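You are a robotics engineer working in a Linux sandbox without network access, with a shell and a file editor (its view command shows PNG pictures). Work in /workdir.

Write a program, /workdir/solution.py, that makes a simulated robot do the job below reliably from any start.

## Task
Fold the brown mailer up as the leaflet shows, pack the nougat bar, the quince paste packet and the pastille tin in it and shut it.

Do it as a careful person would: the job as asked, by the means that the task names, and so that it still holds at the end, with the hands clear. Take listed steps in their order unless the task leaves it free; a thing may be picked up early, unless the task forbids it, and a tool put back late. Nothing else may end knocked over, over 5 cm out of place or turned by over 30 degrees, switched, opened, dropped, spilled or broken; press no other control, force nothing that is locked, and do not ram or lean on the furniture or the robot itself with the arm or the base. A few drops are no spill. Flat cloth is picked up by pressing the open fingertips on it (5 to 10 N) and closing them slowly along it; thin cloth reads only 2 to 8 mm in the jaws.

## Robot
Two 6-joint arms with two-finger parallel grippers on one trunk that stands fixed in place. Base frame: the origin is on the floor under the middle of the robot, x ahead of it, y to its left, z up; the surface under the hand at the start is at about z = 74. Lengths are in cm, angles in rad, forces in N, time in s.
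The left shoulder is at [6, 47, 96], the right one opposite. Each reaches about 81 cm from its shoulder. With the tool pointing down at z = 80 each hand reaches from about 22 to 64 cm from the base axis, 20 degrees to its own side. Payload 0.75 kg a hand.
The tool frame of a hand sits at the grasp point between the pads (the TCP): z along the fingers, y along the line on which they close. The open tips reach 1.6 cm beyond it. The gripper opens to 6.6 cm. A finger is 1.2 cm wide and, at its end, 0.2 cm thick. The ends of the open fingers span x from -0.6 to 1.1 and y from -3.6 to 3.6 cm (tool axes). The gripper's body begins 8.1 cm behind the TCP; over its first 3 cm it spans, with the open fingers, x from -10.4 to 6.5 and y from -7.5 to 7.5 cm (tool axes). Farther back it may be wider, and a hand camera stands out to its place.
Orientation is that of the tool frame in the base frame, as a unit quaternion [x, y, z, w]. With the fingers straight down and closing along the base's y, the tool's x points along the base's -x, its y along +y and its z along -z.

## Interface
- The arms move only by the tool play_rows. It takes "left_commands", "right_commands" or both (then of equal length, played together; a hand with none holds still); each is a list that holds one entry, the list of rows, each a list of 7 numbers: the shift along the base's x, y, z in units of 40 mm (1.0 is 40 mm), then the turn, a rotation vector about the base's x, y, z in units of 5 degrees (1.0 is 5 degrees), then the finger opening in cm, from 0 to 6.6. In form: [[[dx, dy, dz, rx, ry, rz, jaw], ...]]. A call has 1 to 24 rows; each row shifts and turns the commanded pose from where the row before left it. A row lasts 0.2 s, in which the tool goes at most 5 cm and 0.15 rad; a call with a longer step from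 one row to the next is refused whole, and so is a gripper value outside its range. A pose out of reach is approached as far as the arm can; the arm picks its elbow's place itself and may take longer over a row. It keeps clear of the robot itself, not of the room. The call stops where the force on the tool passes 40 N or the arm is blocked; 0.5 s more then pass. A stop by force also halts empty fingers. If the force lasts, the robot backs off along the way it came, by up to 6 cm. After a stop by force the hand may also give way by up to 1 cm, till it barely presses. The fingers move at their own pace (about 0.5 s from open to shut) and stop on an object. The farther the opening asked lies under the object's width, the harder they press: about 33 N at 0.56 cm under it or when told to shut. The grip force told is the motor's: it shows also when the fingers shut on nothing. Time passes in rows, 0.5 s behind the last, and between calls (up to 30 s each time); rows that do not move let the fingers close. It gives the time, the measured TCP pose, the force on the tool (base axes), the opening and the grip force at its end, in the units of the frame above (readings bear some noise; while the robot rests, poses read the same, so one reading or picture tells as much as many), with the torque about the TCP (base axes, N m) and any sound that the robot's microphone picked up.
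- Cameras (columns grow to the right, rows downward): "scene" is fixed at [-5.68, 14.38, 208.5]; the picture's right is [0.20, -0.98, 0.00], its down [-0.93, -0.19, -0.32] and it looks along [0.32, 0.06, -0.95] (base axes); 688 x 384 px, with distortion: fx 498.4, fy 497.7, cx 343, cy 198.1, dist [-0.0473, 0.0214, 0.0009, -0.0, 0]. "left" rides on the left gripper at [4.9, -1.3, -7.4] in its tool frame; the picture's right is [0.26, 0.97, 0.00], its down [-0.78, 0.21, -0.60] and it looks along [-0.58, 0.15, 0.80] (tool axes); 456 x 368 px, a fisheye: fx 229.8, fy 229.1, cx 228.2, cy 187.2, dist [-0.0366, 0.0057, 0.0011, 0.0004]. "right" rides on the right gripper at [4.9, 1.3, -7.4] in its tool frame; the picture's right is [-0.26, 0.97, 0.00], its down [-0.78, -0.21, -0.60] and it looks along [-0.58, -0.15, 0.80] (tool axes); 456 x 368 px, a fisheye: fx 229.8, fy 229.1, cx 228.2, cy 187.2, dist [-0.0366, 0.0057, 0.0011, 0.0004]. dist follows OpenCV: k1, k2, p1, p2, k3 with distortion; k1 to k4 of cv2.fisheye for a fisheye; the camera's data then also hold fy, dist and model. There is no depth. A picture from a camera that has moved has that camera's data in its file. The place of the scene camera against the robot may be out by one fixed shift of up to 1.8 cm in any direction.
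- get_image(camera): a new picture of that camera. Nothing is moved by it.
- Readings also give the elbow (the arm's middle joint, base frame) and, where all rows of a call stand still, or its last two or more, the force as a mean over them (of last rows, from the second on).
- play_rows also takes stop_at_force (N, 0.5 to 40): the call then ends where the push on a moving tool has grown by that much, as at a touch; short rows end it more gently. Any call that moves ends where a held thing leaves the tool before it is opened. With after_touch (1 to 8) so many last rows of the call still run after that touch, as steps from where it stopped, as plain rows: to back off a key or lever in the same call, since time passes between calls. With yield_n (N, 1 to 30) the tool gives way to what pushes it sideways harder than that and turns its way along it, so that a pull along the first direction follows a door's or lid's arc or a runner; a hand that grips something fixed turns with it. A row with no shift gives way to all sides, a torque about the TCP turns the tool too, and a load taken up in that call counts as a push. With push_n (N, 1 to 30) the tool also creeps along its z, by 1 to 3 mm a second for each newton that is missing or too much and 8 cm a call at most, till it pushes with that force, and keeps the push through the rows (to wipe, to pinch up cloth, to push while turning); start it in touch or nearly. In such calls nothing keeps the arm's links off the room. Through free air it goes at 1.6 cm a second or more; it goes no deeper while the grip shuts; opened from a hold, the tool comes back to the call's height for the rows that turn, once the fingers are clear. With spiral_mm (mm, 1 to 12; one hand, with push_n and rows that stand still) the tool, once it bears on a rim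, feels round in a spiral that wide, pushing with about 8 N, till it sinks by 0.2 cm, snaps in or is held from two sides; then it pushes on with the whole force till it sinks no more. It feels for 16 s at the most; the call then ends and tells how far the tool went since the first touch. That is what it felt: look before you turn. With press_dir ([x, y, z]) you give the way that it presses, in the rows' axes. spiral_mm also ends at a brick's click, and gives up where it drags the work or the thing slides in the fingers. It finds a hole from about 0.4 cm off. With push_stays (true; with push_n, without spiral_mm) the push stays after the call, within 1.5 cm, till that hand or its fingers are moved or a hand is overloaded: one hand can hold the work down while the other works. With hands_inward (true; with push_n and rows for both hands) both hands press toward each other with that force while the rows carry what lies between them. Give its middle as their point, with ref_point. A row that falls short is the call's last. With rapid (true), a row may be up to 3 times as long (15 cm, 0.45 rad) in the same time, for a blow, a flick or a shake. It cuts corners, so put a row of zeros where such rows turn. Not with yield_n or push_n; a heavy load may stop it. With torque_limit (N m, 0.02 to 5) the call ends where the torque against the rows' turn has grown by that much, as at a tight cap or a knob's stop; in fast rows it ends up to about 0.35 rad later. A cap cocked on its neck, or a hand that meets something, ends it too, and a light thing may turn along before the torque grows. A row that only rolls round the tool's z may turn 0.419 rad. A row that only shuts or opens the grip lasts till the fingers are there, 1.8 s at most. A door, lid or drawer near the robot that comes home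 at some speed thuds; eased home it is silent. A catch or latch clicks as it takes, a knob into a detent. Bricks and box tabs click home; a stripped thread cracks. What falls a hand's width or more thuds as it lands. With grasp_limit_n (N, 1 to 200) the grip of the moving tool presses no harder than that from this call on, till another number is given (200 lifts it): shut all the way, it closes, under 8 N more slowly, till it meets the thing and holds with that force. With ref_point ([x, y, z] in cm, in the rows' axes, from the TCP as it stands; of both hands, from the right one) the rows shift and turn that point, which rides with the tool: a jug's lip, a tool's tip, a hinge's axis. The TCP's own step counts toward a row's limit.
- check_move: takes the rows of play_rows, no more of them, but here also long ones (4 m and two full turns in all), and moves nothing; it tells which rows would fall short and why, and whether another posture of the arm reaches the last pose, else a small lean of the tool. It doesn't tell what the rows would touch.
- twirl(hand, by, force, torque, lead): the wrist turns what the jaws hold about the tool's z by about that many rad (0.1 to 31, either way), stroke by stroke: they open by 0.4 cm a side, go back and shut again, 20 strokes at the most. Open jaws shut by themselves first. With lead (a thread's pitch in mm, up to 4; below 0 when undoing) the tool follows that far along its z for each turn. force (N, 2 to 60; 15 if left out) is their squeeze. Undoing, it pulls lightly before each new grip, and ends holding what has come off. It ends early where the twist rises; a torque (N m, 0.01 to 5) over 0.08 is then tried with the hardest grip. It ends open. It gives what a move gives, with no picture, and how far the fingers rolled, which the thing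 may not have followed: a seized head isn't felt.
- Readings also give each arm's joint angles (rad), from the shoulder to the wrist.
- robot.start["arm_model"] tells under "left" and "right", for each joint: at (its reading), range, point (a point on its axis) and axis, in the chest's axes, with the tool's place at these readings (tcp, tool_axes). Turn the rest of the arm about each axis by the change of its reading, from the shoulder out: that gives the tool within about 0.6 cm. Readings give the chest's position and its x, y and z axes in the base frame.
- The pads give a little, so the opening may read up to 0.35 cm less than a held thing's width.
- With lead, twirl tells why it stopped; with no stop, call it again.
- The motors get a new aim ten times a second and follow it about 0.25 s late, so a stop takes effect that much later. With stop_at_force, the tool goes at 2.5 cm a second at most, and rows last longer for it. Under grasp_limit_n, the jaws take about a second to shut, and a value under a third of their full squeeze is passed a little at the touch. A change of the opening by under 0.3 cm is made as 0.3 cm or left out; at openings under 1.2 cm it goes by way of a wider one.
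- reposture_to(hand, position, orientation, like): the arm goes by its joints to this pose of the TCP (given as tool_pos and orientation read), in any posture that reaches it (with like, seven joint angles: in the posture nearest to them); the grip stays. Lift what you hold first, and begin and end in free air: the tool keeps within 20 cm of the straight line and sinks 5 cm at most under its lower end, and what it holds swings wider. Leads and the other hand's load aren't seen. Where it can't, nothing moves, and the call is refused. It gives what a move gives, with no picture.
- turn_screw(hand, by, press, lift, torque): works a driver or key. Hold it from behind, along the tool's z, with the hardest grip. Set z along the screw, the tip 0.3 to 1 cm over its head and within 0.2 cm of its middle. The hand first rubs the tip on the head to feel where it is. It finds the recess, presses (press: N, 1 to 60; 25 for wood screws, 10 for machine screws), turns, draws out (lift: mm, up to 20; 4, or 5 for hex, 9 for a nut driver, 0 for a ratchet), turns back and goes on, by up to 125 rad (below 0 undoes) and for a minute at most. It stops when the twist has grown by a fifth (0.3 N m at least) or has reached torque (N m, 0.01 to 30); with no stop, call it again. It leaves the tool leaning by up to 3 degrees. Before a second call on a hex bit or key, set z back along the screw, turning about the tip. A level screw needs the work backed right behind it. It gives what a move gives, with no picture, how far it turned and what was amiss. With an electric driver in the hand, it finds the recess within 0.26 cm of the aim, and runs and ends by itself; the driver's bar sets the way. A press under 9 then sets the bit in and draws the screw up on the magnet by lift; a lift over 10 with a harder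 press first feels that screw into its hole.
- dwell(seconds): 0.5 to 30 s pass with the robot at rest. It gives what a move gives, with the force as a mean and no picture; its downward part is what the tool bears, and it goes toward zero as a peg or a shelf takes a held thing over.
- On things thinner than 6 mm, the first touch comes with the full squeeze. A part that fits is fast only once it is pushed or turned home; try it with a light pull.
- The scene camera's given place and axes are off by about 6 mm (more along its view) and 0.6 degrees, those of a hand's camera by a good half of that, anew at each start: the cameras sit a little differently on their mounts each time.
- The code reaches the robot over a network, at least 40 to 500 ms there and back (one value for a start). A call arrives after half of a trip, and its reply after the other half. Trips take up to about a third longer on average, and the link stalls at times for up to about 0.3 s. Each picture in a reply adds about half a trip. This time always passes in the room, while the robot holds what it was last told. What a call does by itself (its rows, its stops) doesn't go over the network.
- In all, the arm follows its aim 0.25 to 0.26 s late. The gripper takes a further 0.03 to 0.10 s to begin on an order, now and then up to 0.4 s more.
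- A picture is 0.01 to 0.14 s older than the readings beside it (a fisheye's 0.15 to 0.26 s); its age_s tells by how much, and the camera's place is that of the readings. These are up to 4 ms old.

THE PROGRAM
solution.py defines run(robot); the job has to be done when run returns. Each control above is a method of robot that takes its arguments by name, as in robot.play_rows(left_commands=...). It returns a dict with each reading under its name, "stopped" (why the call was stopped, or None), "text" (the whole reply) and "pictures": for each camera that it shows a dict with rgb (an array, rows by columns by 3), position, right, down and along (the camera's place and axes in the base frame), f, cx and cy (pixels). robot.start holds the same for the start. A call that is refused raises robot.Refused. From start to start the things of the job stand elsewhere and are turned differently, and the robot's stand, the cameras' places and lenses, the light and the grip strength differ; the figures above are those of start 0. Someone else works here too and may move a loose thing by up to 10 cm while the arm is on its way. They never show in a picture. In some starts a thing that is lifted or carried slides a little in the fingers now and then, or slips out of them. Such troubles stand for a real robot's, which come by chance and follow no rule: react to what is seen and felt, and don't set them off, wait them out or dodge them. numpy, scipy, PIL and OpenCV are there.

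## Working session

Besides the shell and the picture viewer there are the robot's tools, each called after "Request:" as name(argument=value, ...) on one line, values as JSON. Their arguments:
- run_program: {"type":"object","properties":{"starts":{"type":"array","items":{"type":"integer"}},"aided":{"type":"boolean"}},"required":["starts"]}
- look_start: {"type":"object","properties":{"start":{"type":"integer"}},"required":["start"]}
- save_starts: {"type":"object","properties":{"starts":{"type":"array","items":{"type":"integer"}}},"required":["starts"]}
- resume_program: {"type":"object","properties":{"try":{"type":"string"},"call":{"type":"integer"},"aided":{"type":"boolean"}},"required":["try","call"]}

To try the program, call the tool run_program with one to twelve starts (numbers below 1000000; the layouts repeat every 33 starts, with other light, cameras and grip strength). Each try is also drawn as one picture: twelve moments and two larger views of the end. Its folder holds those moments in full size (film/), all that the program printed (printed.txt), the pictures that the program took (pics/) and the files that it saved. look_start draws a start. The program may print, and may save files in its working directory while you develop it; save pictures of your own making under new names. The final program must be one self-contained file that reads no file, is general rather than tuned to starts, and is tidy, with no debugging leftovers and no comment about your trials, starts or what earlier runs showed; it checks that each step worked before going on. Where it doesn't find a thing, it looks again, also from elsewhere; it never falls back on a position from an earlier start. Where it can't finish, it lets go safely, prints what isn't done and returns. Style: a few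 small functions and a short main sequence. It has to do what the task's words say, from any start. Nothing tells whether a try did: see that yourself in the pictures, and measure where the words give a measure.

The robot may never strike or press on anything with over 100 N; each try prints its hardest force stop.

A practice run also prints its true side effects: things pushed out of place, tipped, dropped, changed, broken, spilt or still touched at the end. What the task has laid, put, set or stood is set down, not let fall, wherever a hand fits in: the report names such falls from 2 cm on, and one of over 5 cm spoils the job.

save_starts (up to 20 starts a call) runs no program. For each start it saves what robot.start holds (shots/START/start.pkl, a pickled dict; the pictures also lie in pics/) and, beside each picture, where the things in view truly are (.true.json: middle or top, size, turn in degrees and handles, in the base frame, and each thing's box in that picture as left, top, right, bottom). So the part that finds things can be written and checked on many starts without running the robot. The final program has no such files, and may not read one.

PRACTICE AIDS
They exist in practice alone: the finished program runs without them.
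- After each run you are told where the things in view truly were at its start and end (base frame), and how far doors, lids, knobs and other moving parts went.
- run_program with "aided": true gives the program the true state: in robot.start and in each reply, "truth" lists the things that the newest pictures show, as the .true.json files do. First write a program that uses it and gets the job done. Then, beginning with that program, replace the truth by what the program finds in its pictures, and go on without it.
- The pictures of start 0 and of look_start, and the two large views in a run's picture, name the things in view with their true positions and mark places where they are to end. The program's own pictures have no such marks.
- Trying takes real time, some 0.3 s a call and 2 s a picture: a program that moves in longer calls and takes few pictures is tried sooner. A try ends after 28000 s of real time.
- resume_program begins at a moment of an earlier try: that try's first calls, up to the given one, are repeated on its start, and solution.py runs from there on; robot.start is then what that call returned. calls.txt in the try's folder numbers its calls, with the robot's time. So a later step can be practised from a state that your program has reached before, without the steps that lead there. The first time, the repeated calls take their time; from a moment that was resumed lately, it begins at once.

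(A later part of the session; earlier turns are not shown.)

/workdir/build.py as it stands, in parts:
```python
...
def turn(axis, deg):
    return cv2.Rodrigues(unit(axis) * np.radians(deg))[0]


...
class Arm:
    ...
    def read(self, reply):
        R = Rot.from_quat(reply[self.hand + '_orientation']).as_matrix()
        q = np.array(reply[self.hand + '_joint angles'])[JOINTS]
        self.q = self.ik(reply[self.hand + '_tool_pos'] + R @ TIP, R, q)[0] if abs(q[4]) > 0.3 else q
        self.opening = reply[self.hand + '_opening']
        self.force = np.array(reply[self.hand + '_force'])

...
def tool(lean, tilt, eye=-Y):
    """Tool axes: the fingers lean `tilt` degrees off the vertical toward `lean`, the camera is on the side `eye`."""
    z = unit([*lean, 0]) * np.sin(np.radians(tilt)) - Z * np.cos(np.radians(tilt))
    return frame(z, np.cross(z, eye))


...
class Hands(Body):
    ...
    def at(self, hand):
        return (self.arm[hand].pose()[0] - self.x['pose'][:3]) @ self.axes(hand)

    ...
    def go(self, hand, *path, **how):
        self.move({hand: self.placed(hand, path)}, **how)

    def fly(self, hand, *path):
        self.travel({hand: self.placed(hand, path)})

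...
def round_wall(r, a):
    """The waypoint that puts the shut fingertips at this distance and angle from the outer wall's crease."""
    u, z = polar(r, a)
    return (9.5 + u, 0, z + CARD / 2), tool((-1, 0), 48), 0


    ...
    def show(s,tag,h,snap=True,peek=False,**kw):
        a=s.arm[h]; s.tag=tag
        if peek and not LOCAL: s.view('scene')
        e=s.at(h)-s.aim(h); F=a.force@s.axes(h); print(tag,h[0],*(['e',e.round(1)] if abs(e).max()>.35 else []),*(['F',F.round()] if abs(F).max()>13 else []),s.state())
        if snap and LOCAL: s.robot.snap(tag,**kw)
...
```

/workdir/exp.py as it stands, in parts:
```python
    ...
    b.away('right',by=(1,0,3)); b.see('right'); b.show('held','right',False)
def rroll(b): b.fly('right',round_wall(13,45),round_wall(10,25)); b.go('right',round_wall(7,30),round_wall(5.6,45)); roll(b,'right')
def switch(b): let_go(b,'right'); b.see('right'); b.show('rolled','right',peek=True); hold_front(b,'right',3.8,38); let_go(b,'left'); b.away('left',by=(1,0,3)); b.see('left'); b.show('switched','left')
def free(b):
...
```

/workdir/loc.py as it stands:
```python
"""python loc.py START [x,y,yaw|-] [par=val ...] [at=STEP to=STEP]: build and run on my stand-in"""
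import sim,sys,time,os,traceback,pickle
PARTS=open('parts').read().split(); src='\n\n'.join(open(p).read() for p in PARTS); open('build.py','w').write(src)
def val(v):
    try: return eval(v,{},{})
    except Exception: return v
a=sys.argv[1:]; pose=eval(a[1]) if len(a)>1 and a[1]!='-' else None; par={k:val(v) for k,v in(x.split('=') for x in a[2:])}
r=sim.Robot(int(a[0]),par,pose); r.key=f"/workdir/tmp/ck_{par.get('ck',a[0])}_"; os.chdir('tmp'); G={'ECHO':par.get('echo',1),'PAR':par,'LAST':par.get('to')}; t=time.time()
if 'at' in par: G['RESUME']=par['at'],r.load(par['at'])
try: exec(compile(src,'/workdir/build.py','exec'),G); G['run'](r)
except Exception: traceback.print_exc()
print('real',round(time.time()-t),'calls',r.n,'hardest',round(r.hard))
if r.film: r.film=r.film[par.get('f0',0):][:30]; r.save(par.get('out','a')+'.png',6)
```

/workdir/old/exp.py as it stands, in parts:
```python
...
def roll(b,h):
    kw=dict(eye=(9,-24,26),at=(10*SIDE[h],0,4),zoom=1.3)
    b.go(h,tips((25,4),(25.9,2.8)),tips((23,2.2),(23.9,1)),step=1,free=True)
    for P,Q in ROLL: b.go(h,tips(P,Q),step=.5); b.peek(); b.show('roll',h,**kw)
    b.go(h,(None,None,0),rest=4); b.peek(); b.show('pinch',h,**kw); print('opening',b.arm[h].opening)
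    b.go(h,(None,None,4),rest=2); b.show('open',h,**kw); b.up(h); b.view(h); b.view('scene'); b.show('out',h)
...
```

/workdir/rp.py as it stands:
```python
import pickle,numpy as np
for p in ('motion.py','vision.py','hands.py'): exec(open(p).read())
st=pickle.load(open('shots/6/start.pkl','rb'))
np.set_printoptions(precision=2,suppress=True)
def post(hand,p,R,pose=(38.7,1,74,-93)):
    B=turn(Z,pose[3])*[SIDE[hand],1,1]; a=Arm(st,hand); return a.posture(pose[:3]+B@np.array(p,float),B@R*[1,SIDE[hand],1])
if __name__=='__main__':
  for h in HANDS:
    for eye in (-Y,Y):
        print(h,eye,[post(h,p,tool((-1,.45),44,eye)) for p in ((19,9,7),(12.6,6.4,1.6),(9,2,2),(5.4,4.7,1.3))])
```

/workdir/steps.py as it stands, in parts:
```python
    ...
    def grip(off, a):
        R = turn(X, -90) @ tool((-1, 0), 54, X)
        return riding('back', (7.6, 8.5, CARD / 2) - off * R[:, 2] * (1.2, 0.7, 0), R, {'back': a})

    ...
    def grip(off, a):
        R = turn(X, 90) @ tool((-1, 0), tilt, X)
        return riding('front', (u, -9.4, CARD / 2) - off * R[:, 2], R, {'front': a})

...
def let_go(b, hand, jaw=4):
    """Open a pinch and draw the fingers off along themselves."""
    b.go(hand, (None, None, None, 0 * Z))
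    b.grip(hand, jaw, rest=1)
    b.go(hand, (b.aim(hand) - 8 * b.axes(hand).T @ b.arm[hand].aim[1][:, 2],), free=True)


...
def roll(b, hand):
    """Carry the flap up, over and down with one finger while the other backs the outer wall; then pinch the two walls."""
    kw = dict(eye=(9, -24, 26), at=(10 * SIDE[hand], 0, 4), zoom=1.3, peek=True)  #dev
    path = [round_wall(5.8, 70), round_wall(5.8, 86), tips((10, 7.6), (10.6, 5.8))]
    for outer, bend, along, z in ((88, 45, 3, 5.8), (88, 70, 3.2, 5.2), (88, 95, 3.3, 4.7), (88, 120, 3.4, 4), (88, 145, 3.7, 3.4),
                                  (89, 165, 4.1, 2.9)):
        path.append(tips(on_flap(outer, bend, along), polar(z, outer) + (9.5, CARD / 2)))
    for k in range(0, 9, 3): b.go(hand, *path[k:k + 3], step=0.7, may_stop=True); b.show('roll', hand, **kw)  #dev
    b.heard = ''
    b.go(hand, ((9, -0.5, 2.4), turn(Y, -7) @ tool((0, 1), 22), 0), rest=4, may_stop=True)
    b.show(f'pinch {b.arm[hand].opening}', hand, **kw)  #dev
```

```bash
cd /workdir; cat sv.py lg.sh l.sh mk.py; ls runs/031_start40 runs/031_start40/* | head -80
```

```text
"""python sv.py RUN t0 t1 [cams] [n]: montage of the views taken in that time span"""
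import sys,pickle
exec(open('rp.py').read().split("if __name__")[0])
ims=[]
for run in sys.argv[1].split(','):
  D=pickle.load(open(f'runs/{run}/views.pkl','rb')); cams=sys.argv[4] if len(sys.argv)>4 else 's'; last=None
  for s in D['shots']:
    if float(sys.argv[2])<=s['t']<=float(sys.argv[3]) and s['cam'][0] in cams:
        im=cv2.imdecode(s['pic']['rgb'],1)
        if s['cam']=='scene':
            v=View('scene',{**s['pic'],'rgb':im}); c=v.camera(s['x']); m=np.array([*s['truth']['brown mailer']['centre'][:2],78]); p=v.project(c,m); r=int(s['pic']['f']*30/np.linalg.norm(m-c[0]))
            im=cv2.resize(cv2.getRectSubPix(im,(2*r,int(1.6*r)),tuple(map(float,p))),(456,368),interpolation=cv2.INTER_CUBIC)
        im=(255*(im[:,:,::-1]/255.)**.7).astype(np.uint8).copy(); cv2.putText(im,f"{run[-2:]} {s['t']:.0f} {s['tag'][:14]}",(3,14),0,.5,(0,0,255),1); ims.append(im)
n=int(sys.argv[5]) if len(sys.argv)>5 else 4; ims=ims[:3*n]; ims+=[ims[0]*0]*(-len(ims)%n)
cv2.imwrite('tmp/a.png',np.vstack([np.hstack(ims[k:k+n]) for k in range(0,len(ims),n)]))
#!/bin/bash
d=${1:-$(ls -d runs/* | tail -1)}; echo $d; cut -c1-${2:-170} $d/log.txt | grep -v "^press\|^dragged\|  look"
#!/bin/bash
python loc.py "$@" | cut -c1-150 | grep -v "^drag\|look\|^down\|^in " | awk '/!!/{k=$4" "$5" "$6" "$7" "$8; if(s[k]++)next}1' | head -${N:-45}
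"""python mk.py [RUN STEP] [to=STEP] [NAME=val]: write solution.py (dev build), to be resumed from that run's mark"""
import sys,pickle,base64,zlib
a=[x for x in sys.argv[1:] if '=' not in x]; kw=dict(x.split('=') for x in sys.argv[1:] if '=' in x)
src='\n\n'.join(open(p).read() for p in open('parts').read().split())+f"\nLAST={kw.pop('to',None)!r}\n"+''.join(f'{k}={v}\n' for k,v in kw.items())
if a:
    m=pickle.load(open(f'runs/{a[0]}/marks.pkl','rb'))[a[1]]; print('resume at call',m['job']['calls'],'t',m['job']['t'])
    src+=f"RESUME={a[1]!r},pickle.loads(zlib.decompress(base64.b64decode({base64.b64encode(zlib.compress(pickle.dumps(m)))!r})))\n"
open('solution.py','w').write(src)
runs/031_start40/calls.txt
runs/031_start40/film.png
runs/031_start40/log.txt
runs/031_start40/marks.pkl
runs/031_start40/printed.txt
runs/031_start40/solution.py
runs/031_start40/views.pkl

runs/031_start40:
calls.txt
film
film.png
log.txt
marks.pkl
pics
printed.txt
solution.py
views.pkl

runs/031_start40/film:
00_0s.png
01_52s.png
02_103s.png
03_195s.png
04_322s.png
05_371s.png
06_403s.png
07_421s.png
08_452s.png
09_469s.png
10_479s.png
11_500s.png

runs/031_start40/pics:
220_scene.json
220_scene.png
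224_scene.json
224_scene.png
225_scene.json
225_scene.png
226_left.json
226_left.png
227_right.json
227_right.png
232_scene.json
232_scene.png
233_scene.json
233_scene.png
234_scene.json
234_scene.png
235_left.json
235_left.png
238_scene.json
238_scene.png
241_scene.json
241_scene.png
247_scene.json
247_scene.png
248_scene.json
248_scene.png
249_right.json
249_right.png
253_scene.json
253_scene.png
255_scene.json
255_scene.png
257_scene.json
257_scene.png
259_scene.json
259_scene.png
263_scene.json
263_scene.png
264_scene.json
264_scene.png
265_right.json
265_right.png
266_scene.json
266_scene.png
272_scene.json
272_scene.png
```

```bash
cd /workdir && python sv.py 031_start40 420 500 s; cat runs/031_start40/log.txt | cut -c1-250 | sed -n 1,80p
```

```text
== pinch 184 344
  look 1541 [-0.12 -0.1   0.3 ]
front held r F [ 4. -3. 13.]  Rfe=88 Ro=42 F=92
  look 941 [-0.03  0.03 -0.19]
astride l box[-0.1  0.2  1.8] 
upright l F [-7. 14. -1.]  B=92 lid=-32 Lw=13
  look 1019 [-0.09 -0.1   0.61]
held r e [-0.3  0.2  1. ]  Rfe=84 F=88
== rroll 213 386
roll r  Ro=-0 Rt=8 Ri=43
roll r e [ 0.  -0.1 -0.4]  Ro=25 Rt=1 Ri=21
roll r e [ 0.2 -0.1 -0.4]  
pinch 0.28 r  Rfe=91
== switch 223 403
  look 649 [-0.09 -0.02  0.28]
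rolled r e [ 0.1  0.1 -0.8]  Rfe=83
front held r  Ro=15 F=91
  look 860 [-0.04  0.05 -0.14]
switched l  Ro=10 B=73 lid=-35 Lw=1
== lears 245 433
  STOP stopped in row 19 (left hand): the force on the tool passed its limit at 40 N (the readings are from after the stop); the commanded pose is now the measured one
ear l box[-0.4  1.2  3.9] Lbe=53 Li=13
ear l e [ 0.9  1.1 -0.4] F [ 4. 14. -5.] box[-0.2  0.8 -1.1] B=63 Lfe=149 Lbe=51
  look 924 [-0.06  0.18 -0.25]
out l  Lfe=79
== lwall 256 455
swung l  Ro=14 Lo=3 Li=29
under l  Li=24
pushed l  
back l e [ 0.2  0.  -0.6]  Lfe=65
== lroll 265 470
roll l  
roll l e [ 0.3  0.  -0.4]  
roll l e [ 0.4  0.4 -0.2]  Ro=10 Lfe=54
pinch 0.0 l  
== free 273 481
  look 1425 [-0.08 -0.02  0.06]
free r  Ro=14 F=83 Lfe=62
== last 287 499
time 499.0
```

View /workdir/tmp/a.png

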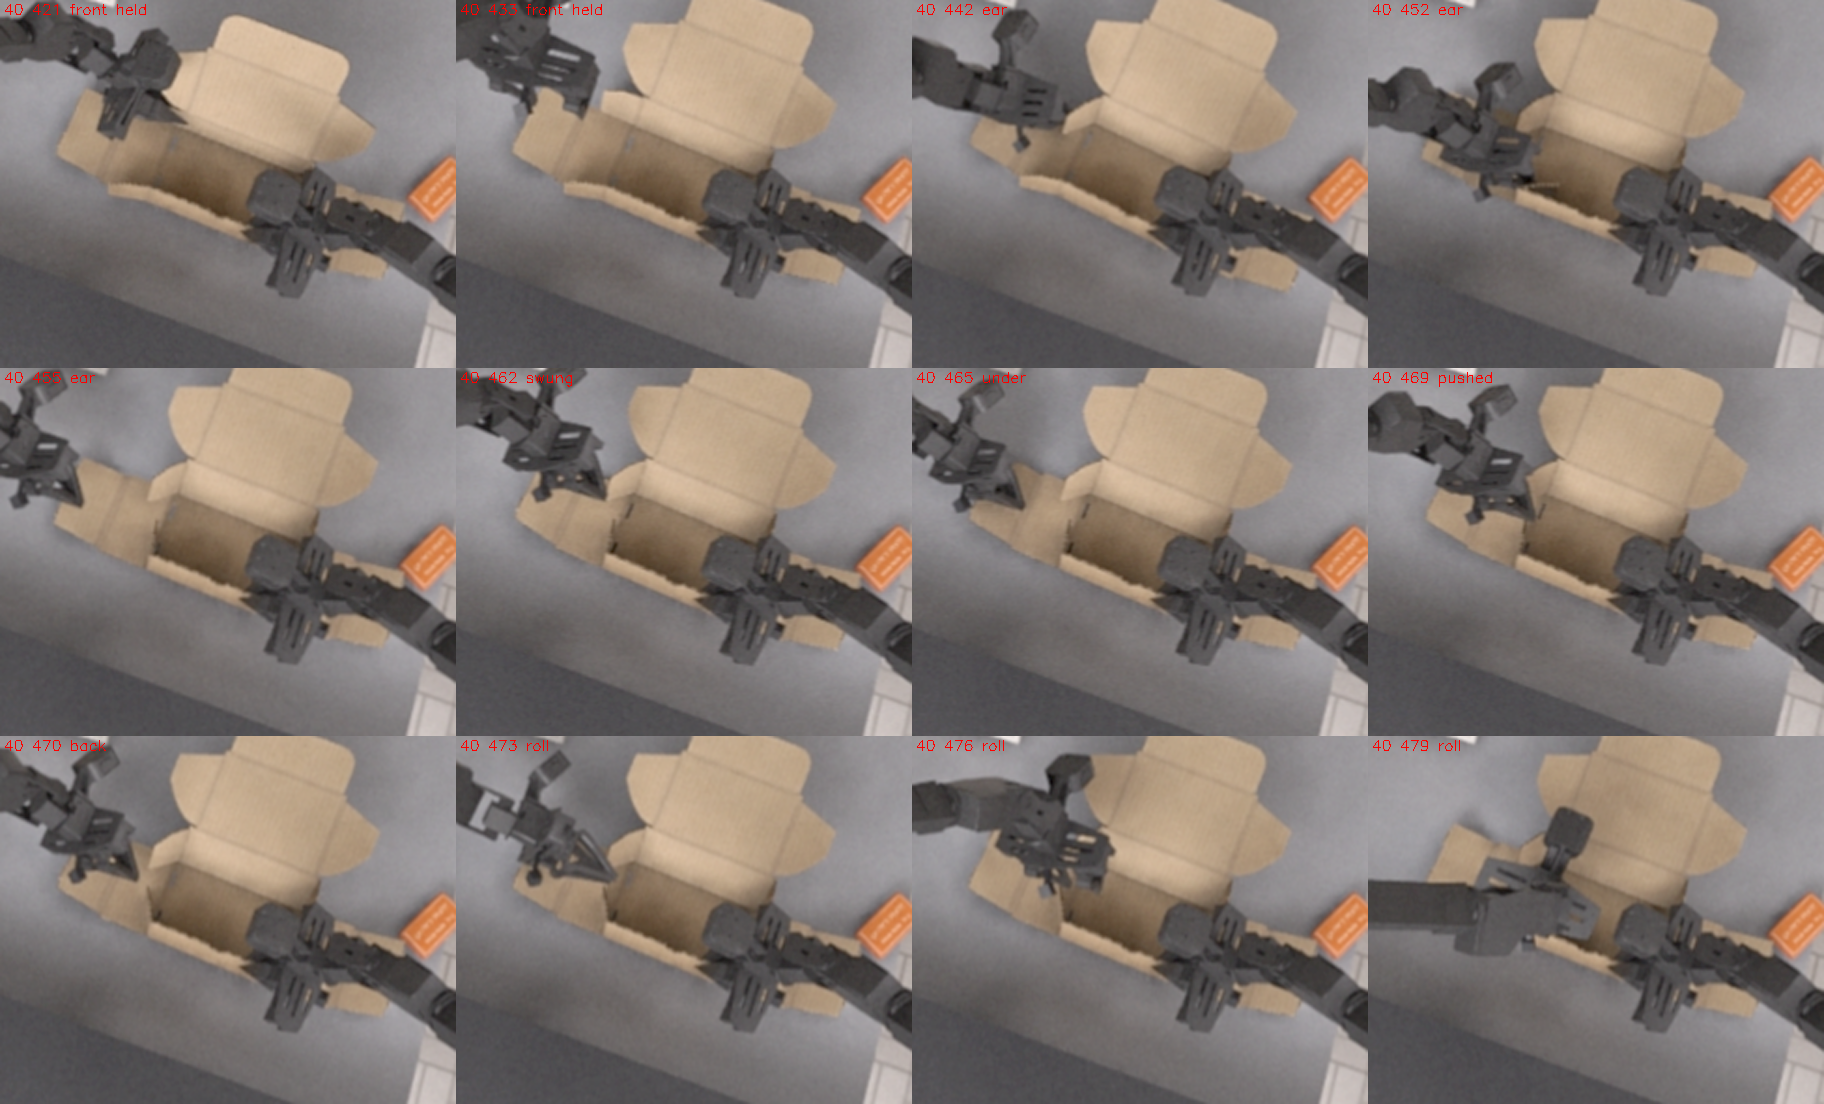

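```bash
cd /workdir && python - <<'E'
s=open('exp.py').read()
s=s.replace("def rroll(b): b.fly('right',round_wall(13,45),round_wall(10,25)); b.go('right',round_wall(7,30),round_wall(5.6,45)); roll(b,'right')",
"def rroll(b):\n    b.fly('right',round_wall(18,22),round_wall(15,9)); b.go('right',round_wall(9,11),round_wall(7,12),*[round_wall(5.6,a) for a in (20,35,50)],step=1.5); b.show('behind','right',peek=True); roll(b,'right')")
s=s.replace("b.show('rolled','right',peek=True); hold_front","b.show('rolled','right',peek=True); assert b.x['right inner']+b.x['right top']>160; hold_front")
open('exp.py','w').write(s)
E
N=60 ./l.sh 26 - at=rroll to=switch ck=t; python mk.py 030_start40 pinch
```

```text
== rroll 180 359
behind r  Ro=54
roll r box[ 0.4 -0.3  2. ]t4 Ro=83 Ri=21
roll r box[ 0.4 -0.3  1.8] Ro=91 Rt=45 Ri=43 Lw=17
roll r e [-0.3  0.3  0.7] F [16. -6.  9.] box[ 0.4 -0.3  1.8] Rt=97 Ri=65
TEXT [' a click']
pinch 0.91 r e [-0.3  0.3  1.1] F [19. -8. 14.] box[ 0.4 -0.4  1.7] Rt=86 Ri=95 Rbe=90
== switch 186 376
rolled r  Ri=92
front held r F [  9. -11.  23.]  F=91
switched l F [-4. 14. -3.]  B=83 lid=-48 Lbe=-0 Lw=10
== lears 204 405
time 404.9
real 17 calls 24 hardest 29
resume at call 184 t 343.5
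```

Request:
resume_program(try="030_start40", call=184, aided=true)

```text
start 40: the program ran to its end; ended at 410 s after 47 calls; force stops 0; side effects: treat box back is still touched; treat box left back ear is still touched; treat box left dust is still touched; picture: runs/032_start40/film.png
truly, at the start (base frame, cm): brown mailer middle [29.0, 13.3, 74.1], turned -61.0 degrees; nougat bar middle [36.5, 42.9, 74.8], turned -31.0 degrees; brown mailer inside top [29.4, 13.5, 74.3], turned -61.0 degrees; quince paste packet middle [35.9, -23.2, 74.8], turned 156.0 degrees; pastille tin middle [35.1, 57.7, 74.8], turned 106.0 degrees; brown mailer right front ear middle [26.9, -1.0, 74.1], turned to -0.0 degrees (shut 90.0, open 0.0); brown mailer right outer wall middle [35.1, 2.2, 74.1], turned to -0.0 degrees (shut 90.0, open 0.0); brown mailer front wall middle [21.2, 9.0, 74.1], turned to 0.0 degrees (shut 90.0, open 0.0); brown mailer right wall top middle [36.8, -0.9, 74.1], turned to 0.0 degrees (shut 90.0, open 0.0); brown mailer right inner wall middle [38.5, -4.0, 74.1], turned to 0.0 degrees (shut 90.0, open 0.0); brown mailer right back ear middle [42.2, 7.4, 74.1], turned to 0.0 degrees (shut 90.0, open 0.0); brown mailer back wall middle [36.8, 17.6, 74.1], turned to -0.0 degrees (shut 90.0, open 0.0); brown mailer left front ear middle [15.8, 19.2, 74.1], turned to -0.0 degrees (shut 90.0, open 0.0); brown mailer left outer wall middle [23.0, 24.3, 74.1], turned to -0.0 degrees (shut 90.0, open 0.0); brown mailer right lid wing middle [49.6, 12.5, 74.1], turned to 0.0 degrees (shut 90.0, open 0.0); brown mailer left back ear middle [31.2, 27.6, 74.1], turned to 0.0 degrees (shut 90.0, open 0.0)
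truly, at the end (base frame, cm): brown mailer middle [37.4, 1.2, 74.1], turned -93.0 degrees; nougat bar middle [36.5, 42.9, 74.8], turned -31.0 degrees; brown mailer inside top [37.8, 1.2, 74.3], turned -93.0 degrees; quince paste packet middle [46.9, -25.6, 74.8], turned -28.0 degrees; brown mailer left back ear middle [43.7, 12.4, 77.3], turned to -1.1 degrees (shut 90.0, open 0.0); brown mailer right inner wall middle [36.8, -9.4, 81.3], turned to 62.0 degrees (shut 90.0, open 0.0); brown mailer right front ear middle [33.5, -7.8, 77.4], turned to 83.4 degrees (shut 90.0, open 0.0); brown mailer left outer wall middle [38.1, 13.8, 74.2], turned to 0.0 degrees (shut 90.0, open 0.0); brown mailer right wall top middle [36.6, -12.2, 79.5], turned to 40.1 degrees (shut 90.0, open 0.0); brown mailer left lid wing middle [45.6, 11.3, 85.7], turned to 11.2 degrees (shut 90.0, open 0.0); brown mailer back wall middle [42.9, 0.9, 77.4], turned to 91.7 degrees (shut 90.0, open 0.0); brown mailer right outer wall middle [36.7, -10.2, 76.7], turned to 50.5 degrees (shut 90.0, open 0.0); brown mailer left wall top middle [38.3, 17.4, 74.2], turned to 0.1 degrees (shut 90.0, open 0.0); brown mailer right back ear middle [39.9, -8.0, 77.2], turned to 88.0 degrees (shut 90.0, open 0.0); brown mailer front wall middle [31.5, 1.6, 77.4], turned to 86.1 degrees (shut 90.0, open 0.0); brown mailer right lid wing middle [44.9, -9.8, 85.5], turned to -2.5 degrees (shut 90.0, open 0.0)
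truly, parts that move: brown mailer right front ear turns from 90 (shut) to 0 (open) degrees: -0 at the start, -0 to 90.1 on the way, 83.4 at the end; brown mailer right outer wall turns from 90 (shut) to 0 (open) degrees: -0 at the start, -0 to 90.4 on the way, 50.5 at the end; brown mailer front wall turns from 90 (shut) to 0 (open) degrees: 0 at the start, 0 to 92.4 on the way, 86.1 at the end; brown mailer right wall top turns from 90 (shut) to 0 (open) degrees: 0 at the start, 0 to 75.5 on the way, 40.1 at the end; brown mailer right inner wall turns from 90 (shut) to 0 (open) degrees: 0 at the start, 0 to 111.8 on the way, 62 at the end; brown mailer right back ear turns from 90 (shut) to 0 (open) degrees: 0 at the start, 0 to 90.1 on the way, 88 at the end; brown mailer back wall turns from 90 (shut) to 0 (open) degrees: -0 at the start, -0 to 92.4 on the way, 91.7 at the end; brown mailer left front ear turns from 90 (shut) to 0 (open) degrees: -0 at the start, -13.7 to -0 on the way, -13.7 at the end
```

```bash
cd /workdir; ./lg.sh runs/032_start40 200 && python sv.py 032_start40 380 500 s
```

```text
runs/032_start40
== pinch 184 344
front held r F [ 3. -3. 13.]  Rfe=88 Ro=42 F=92
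astride l F [  6. -13.   5.] box[-0.1  0.2  1.6] 
upright l F [-8. 15. -0.]  B=92 lid=-32 Lw=13
held r e [-0.5  0.3  1.2]  Rfe=84 F=88
== rroll 213 386
behind r  Ro=51
roll r  Rfe=89 Ro=85 Rbe=89
roll r e [0.2 0.4 0. ]  Ro=90 Rt=52 Ri=43
roll r  Rt=76 Ri=96
pinch 0.91 r e [-0.2  0.2  0.4]  Rt=68 Ri=112
== switch 224 405
rolled r e [ 0.3  0.2 -0.7]  Rfe=83 Ro=50 Rt=40 Ri=62
Traceback (most recent call last):
  File "solution.py", line 1026, in play
    for name,step in STEPS[names.index(R[0]) if R else 0:names.index(last)+1]: b.mark(name); step(b)
                                                                                             ~~~~^^^
  File "solution.py", line 1055, in switch
    def switch(b): let_go(b,'right'); b.see('right'); b.show('rolled','right',peek=True); assert b.x['right inner']+b.x['right top']>160; hold_front(b,'right',3.8,38); let_go(b,'left'); b.away('left',
                                                                                                 ^^^^^^^^^^^^^^^^^^^^^^^^^^^^^^^^^^^^^^^
AssertionError

time 408.9
```

```bash
cd /workdir; ls runs | tail -3; python sv.py 032_start40 386 500 sr; grep -i "click\|sound" runs/032_start40/log.txt runs/032_start40/printed.txt | head
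```

```text
030_start65
031_start40
032_start40
```

View /workdir/tmp/a.png

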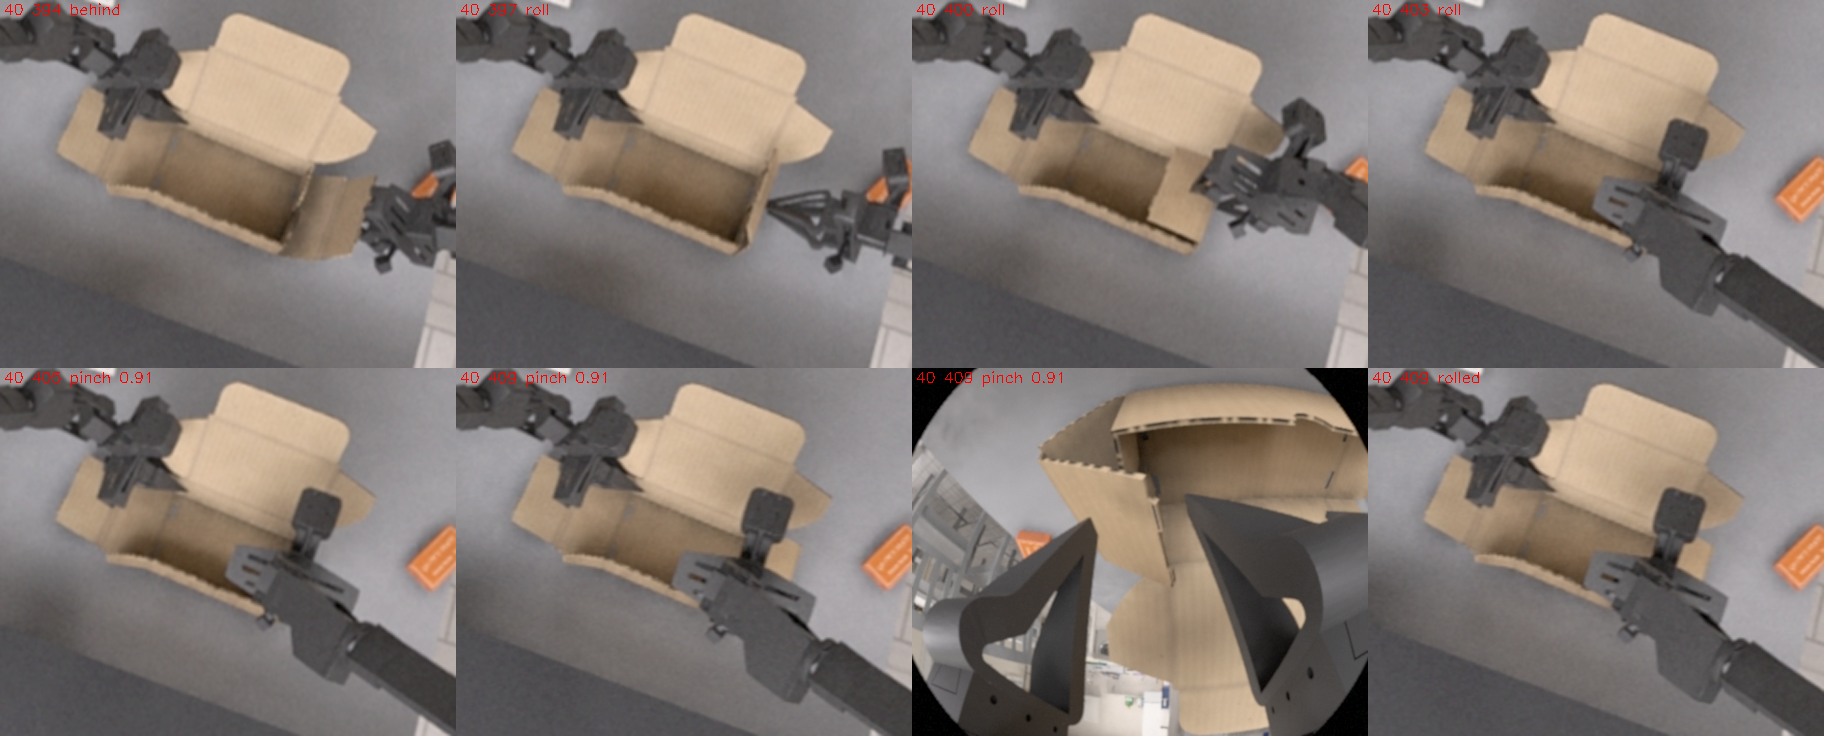

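```bash
cd /workdir
python - <<'E'
s=open('steps.py').read()
old=s[s.index("    b.heard = ''\n"):]
new='''    b.heard = ''
    R = turn(Y, -4) @ tool((0, 1), 22)
    def log(tag): b.said = {k: v for k, v in b.said.items() if hand + ' wall top' not in k and hand + ' inner' not in k}; b.show(f'{tag} {b.arm[hand].opening} z {b.at(hand)[2]:.2f} F {b.arm[hand].force[2]}', hand); return 'click' in b.heard  #dev
    for force, down in ((8, 1.2), (14, 1.5), (5, 1.5), (24, 1)):
        b.go(hand, ((9, -0.5, 3), R, 1.4), step=0.7, may_stop=True)
        if log('near'): break
        b.grip(hand, 0, grasp_limit_n=force, rest=2)
        if log(f'shut {force}'): break
        b.go(hand, ((9, -0.5, 3 - down / 2), None, None, -8 * Z), step=0.4, may_stop=True)
        if log('down'): break
        b.go(hand, ((9, -0.5, 3 - down), None, None, -14 * Z), step=0.4, may_stop=True)
        if log('down'): break
        b.go(hand, (None, turn(Y, -8) @ R), angle=0.05, may_stop=True)
        if log('turned'): break
        b.go(hand, (None, R, None, 0 * Z), may_stop=True)
        b.grip(hand, 2.2, grasp_limit_n=200)
        b.go(hand, ((8.6, -0.5, 3.6), R, 2.2), may_stop=True)
        log('open')
    b.show(f'pinch {b.arm[hand].opening}', hand, **kw)  #dev
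'''
s=s.replace(old,new)
open('steps.py','w').write(s)
s=open('exp.py').read()
s=s.replace("def switch(b): let_go(b,'right');","def switch(b): b.grip('right',3,grasp_limit_n=200); let_go(b,'right');")
open('exp.py','w').write(s)
E
N=60 ./l.sh 26 - at=rroll to=switch ck=t; python mk.py 030_start40 pinch
```

```text
== rroll 180 359
behind r  Ro=54
roll r box[ 0.4 -0.3  2. ]t4 Ro=83 Ri=21
roll r box[ 0.4 -0.3  1.8] Ro=91 Rt=45 Ri=43 Lw=17
roll r e [-0.3  0.3  0.7] F [16. -6.  9.] box[ 0.4 -0.3  1.8] Rt=97 Ri=65
near 1.46 z 3.58 F -2.8402704508095384 r e [-0.4  0.3  0.6] F [-17.   7.  -3.] box[ 0.4 -0.3  1.8] Rt=92 Ri=79 Rbe=89
shut 8 1.4 z 3.56 F -2.88854630488994 r e [-0.4  0.3  0.6] F [-16.   7.  -3.] box[ 0.4 -0.3  1.8] Rt=91 Ri=81
turned 1.94 z 2.10 F 20.180607941242464 r F [22. -7. 20.] box[ 0.4 -0.3  1.7] Rt=87 Ri=88
TEXT [' a click']
open 2.2 z 3.60 F -6.609393852436964 r box[ 0.5 -0.3  1.7] Rt=87 Ri=91
near 1.4 z 3.15 F -4.415751566511702 r F [-14.   5.  -4.] box[ 0.5 -0.3  1.7] Rt=87 Ri=91
pinch 1.4 r F [-14.   5.  -4.] box[ 0.5 -0.3  1.7] 
== switch 194 385
rolled r  
front held r F [ 10. -12.  23.]  F=91
switched l F [-4. 14. -3.]  B=83 lid=-48 Lbe=-0 Lw=10
== lears 213 415
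time 414.9
real 19 calls 33 hardest 32
resume at call 184 t 343.5
```

Request:
resume_program(try="030_start40", call=184, aided=true)

```text
start 40: the program ran to its end; ended at 491 s after 99 calls; force stops 2, the hardest at 40 N; side effects: treat box front is still touched; treat box left back ear is still touched; picture: runs/033_start40/film.png
truly, at the start (base frame, cm): brown mailer middle [29.0, 13.3, 74.1], turned -61.0 degrees; nougat bar middle [36.5, 42.9, 74.8], turned -31.0 degrees; brown mailer inside top [29.4, 13.5, 74.3], turned -61.0 degrees; quince paste packet middle [35.9, -23.2, 74.8], turned 156.0 degrees; pastille tin middle [35.1, 57.7, 74.8], turned 106.0 degrees; brown mailer right front ear middle [26.9, -1.0, 74.1], turned to -0.0 degrees (shut 90.0, open 0.0); brown mailer right outer wall middle [35.1, 2.2, 74.1], turned to -0.0 degrees (shut 90.0, open 0.0); brown mailer front wall middle [21.2, 9.0, 74.1], turned to 0.0 degrees (shut 90.0, open 0.0); brown mailer right wall top middle [36.8, -0.9, 74.1], turned to 0.0 degrees (shut 90.0, open 0.0); brown mailer right inner wall middle [38.5, -4.0, 74.1], turned to 0.0 degrees (shut 90.0, open 0.0); brown mailer right back ear middle [42.2, 7.4, 74.1], turned to 0.0 degrees (shut 90.0, open 0.0); brown mailer back wall middle [36.8, 17.6, 74.1], turned to -0.0 degrees (shut 90.0, open 0.0); brown mailer left front ear middle [15.8, 19.2, 74.1], turned to -0.0 degrees (shut 90.0, open 0.0); brown mailer left outer wall middle [23.0, 24.3, 74.1], turned to -0.0 degrees (shut 90.0, open 0.0); brown mailer right lid wing middle [49.6, 12.5, 74.1], turned to 0.0 degrees (shut 90.0, open 0.0); brown mailer left back ear middle [31.2, 27.6, 74.1], turned to 0.0 degrees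 (shut 90.0, open 0.0)
truly, at the end (base frame, cm): brown mailer middle [38.0, -0.1, 74.1], turned -94.0 degrees; nougat bar middle [36.5, 42.9, 74.8], turned -31.0 degrees; brown mailer inside top [38.4, -0.1, 74.3], turned -94.0 degrees; quince paste packet middle [46.9, -25.6, 74.8], turned -28.0 degrees; brown mailer left back ear middle [42.6, 10.3, 77.2], turned to 47.3 degrees (shut 90.0, open 0.0); brown mailer front wall middle [32.5, 0.4, 77.4], turned to 91.2 degrees (shut 90.0, open 0.0); brown mailer left outer wall middle [39.0, 12.5, 74.2], turned to 0.1 degrees (shut 90.0, open 0.0); brown mailer right front ear middle [34.3, -8.8, 77.2], turned to 89.5 degrees (shut 90.0, open 0.0); brown mailer left wall top middle [39.2, 16.1, 74.2], turned to -1.0 degrees (shut 90.0, open 0.0); brown mailer right inner wall middle [37.4, -8.7, 77.5], turned to 91.3 degrees (shut 90.0, open 0.0); brown mailer right wall top middle [37.3, -9.1, 80.7], turned to 88.1 degrees (shut 90.0, open 0.0); brown mailer right outer wall middle [37.3, -9.4, 77.4], turned to 89.6 degrees (shut 90.0, open 0.0); brown mailer left inner wall middle [39.5, 19.5, 74.9], turned to 15.1 degrees (shut 90.0, open 0.0); brown mailer left lid wing middle [47.9, 9.8, 84.9], turned to 4.0 degrees (shut 90.0, open 0.0); brown mailer left front ear middle [32.7, 11.8, 77.3], turned to -13.7 degrees (shut 90.0, open 0.0); brown mailer back wall middle [43.6, -0.5, 77.4], turned to 91.0 degrees (shut 90.0, open 0.0)
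truly, parts that move: brown mailer right front ear turns from 90 (shut) to 0 (open) degrees: -0 at the start, -0 to 90 on the way, 89.5 at the end; brown mailer right outer wall turns from 90 (shut) to 0 (open) degrees: -0 at the start, -0 to 90.4 on the way, 89.6 at the end; brown mailer front wall turns from 90 (shut) to 0 (open) degrees: 0 at the start, 0 to 92.4 on the way, 91.2 at the end; brown mailer right wall top turns from 90 (shut) to 0 (open) degrees: 0 at the start, 0 to 88.8 on the way, 88.1 at the end; brown mailer right inner wall turns from 90 (shut) to 0 (open) degrees: 0 at the start, 0 to 109 on the way, 91.3 at the end; brown mailer right back ear turns from 90 (shut) to 0 (open) degrees: 0 at the start, 0 to 90 on the way, 89.5 at the end; brown mailer back wall turns from 90 (shut) to 0 (open) degrees: -0 at the start, -0 to 92.4 on the way, 91 at the end; brown mailer left front ear turns from 90 (shut) to 0 (open) degrees: -0 at the start, -13.7 to -0 on the way, -13.7 at the end
```

```bash
cd /workdir; ./lg.sh runs/033_start40 200
```

```text
runs/033_start40
== pinch 184 344
front held r F [ 3. -4. 14.]  Rfe=88 Ro=42 F=92
astride l  
upright l F [-7. 13. -0.]  B=92 lid=-34 Lw=15
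held r e [-0.2  0.   0.8]  Rfe=84 F=88
== rroll 213 386
behind r e [ 0.2  0.  -0.4]  Ro=50
roll r e [ 0.1  0.1 -0.4]  Rfe=89 Ro=85 Rbe=89
roll r e [ 0.1  0.4 -0.1]  Ro=90 Rt=54 Ri=43
roll r  Rt=78 Ri=91
near 1.45 z 2.61 F -3.7 r e [ 0.1  0.2 -0.4] F [-15.   6.  -4.]  Rt=71 Ri=109
shut 8 0.96 z 2.58 F -0.1 r e [ 0.1  0.2 -0.4]  Rt=71 Ri=109
down 0.99 z 2.14 F 11.4 r  Rt=71 Ri=109
down 1.01 z 1.07 F 10.7 r e [ 0.3 -0.  -0.7]  Rt=74 Ri=106
turned 1.57 z 0.80 F 14.3 r e [ 0.6 -0.2 -1. ] F [-0.  1. 14.]  Rt=75 Ri=106
open 2.15 z 2.77 F -5.8 r e [ 0.4  0.1 -0.8]  Rt=73 Ri=106
near 1.44 z 2.42 F -4.4 r e [ 0.3  0.1 -0.6] F [-13.   5.  -4.]  Rt=73 Ri=106
shut 14 0.9 z 2.41 F -0.1 r e [ 0.2  0.1 -0.6]  Rt=72 Ri=108
down 0.89 z 2.36 F 23.3 r F [-3. -1. 23.]  Rt=72 Ri=108
down 0.89 z 2.25 F 30.6 r e [0.2 0.2 0.8] F [ 4. -5. 31.]  Rt=72 Ri=108
turned 1.41 z 1.97 F 24.9 r e [0.3 0.2 0.5] F [16. -6. 25.]  Rt=74 Ri=106
open 2.2 z 2.67 F -6.1 r e [ 0.3  0.1 -0.9]  Rt=73 Ri=106
near 1.41 z 2.36 F -4.5 r e [ 0.2 -0.1 -0.6]  Rt=73 Ri=106
shut 5 0.95 z 2.34 F -0.1 r e [ 0.1 -0.1 -0.7]  Rt=73 Ri=107
down 0.98 z 1.81 F 8.9 r e [ 0.2  0.  -0.4]  Rt=73 Ri=107
down 1.02 z 0.71 F 11.9 r e [ 0.2 -0.1 -0.8]  Rt=75 Ri=105
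turned 1.59 z 0.79 F 16.7 r e [ 0.5 -0.2 -0.7] F [11. -5. 17.]  Rt=75 Ri=105
open 2.21 z 2.67 F -6.4 r e [ 0.3  0.1 -0.9]  Rt=72 Ri=107
near 1.45 z 2.27 F -3.4 r e [ 0.2  0.  -0.7] F [-13.   6.  -3.]  Rt=72 Ri=107
shut 24 0.89 z 2.29 F -0.1 r e [ 0.2 -0.  -0.7]  Rt=72 Ri=108
down 0.88 z 2.26 F 16.8 r F [ 2. -3. 17.]  Rt=72 Ri=109
down 0.89 z 2.22 F 29.8 r F [-5. -1. 30.]  Rt=73 Ri=107
turned 1.33 z 2.15 F 24.4 r F [19. -7. 24.]  Rt=78 Ri=103
open 2.19 z 2.72 F -5.7 r e [ 0.4  0.1 -0.9]  Rt=76 Ri=103
pinch 2.19 r e [ 0.4  0.1 -0.9]  
== switch 255 448
rolled r e [ 0.3  0.2 -0.9]  lid=-31
TEXT ['heard: click, click']
front held r F [ 3. -7. 16.]  Rt=86 Ri=94
switched l e [0.1 0.2 0.4]  F=91 lid=-42 Lw=4
== lears 278 480
  STOP stopped in row 16 (left hand): the force on the tool passed its limit at 40 N (the readings are from after the stop); the commanded pose is now the measured one
ear l box[-0.5  0.8  2.2] Rt=89 Lbe=48
FAILED a move was stopped: stopped in row 5 (left hand): the force on the tool passed its limit at 40 N (the readings are from after the stop); the commanded pose is now the measured one
failed r e [ 1.   0.5 -0.2] box[-0.6  1.1  1.2] Li=15
time 490.4
```

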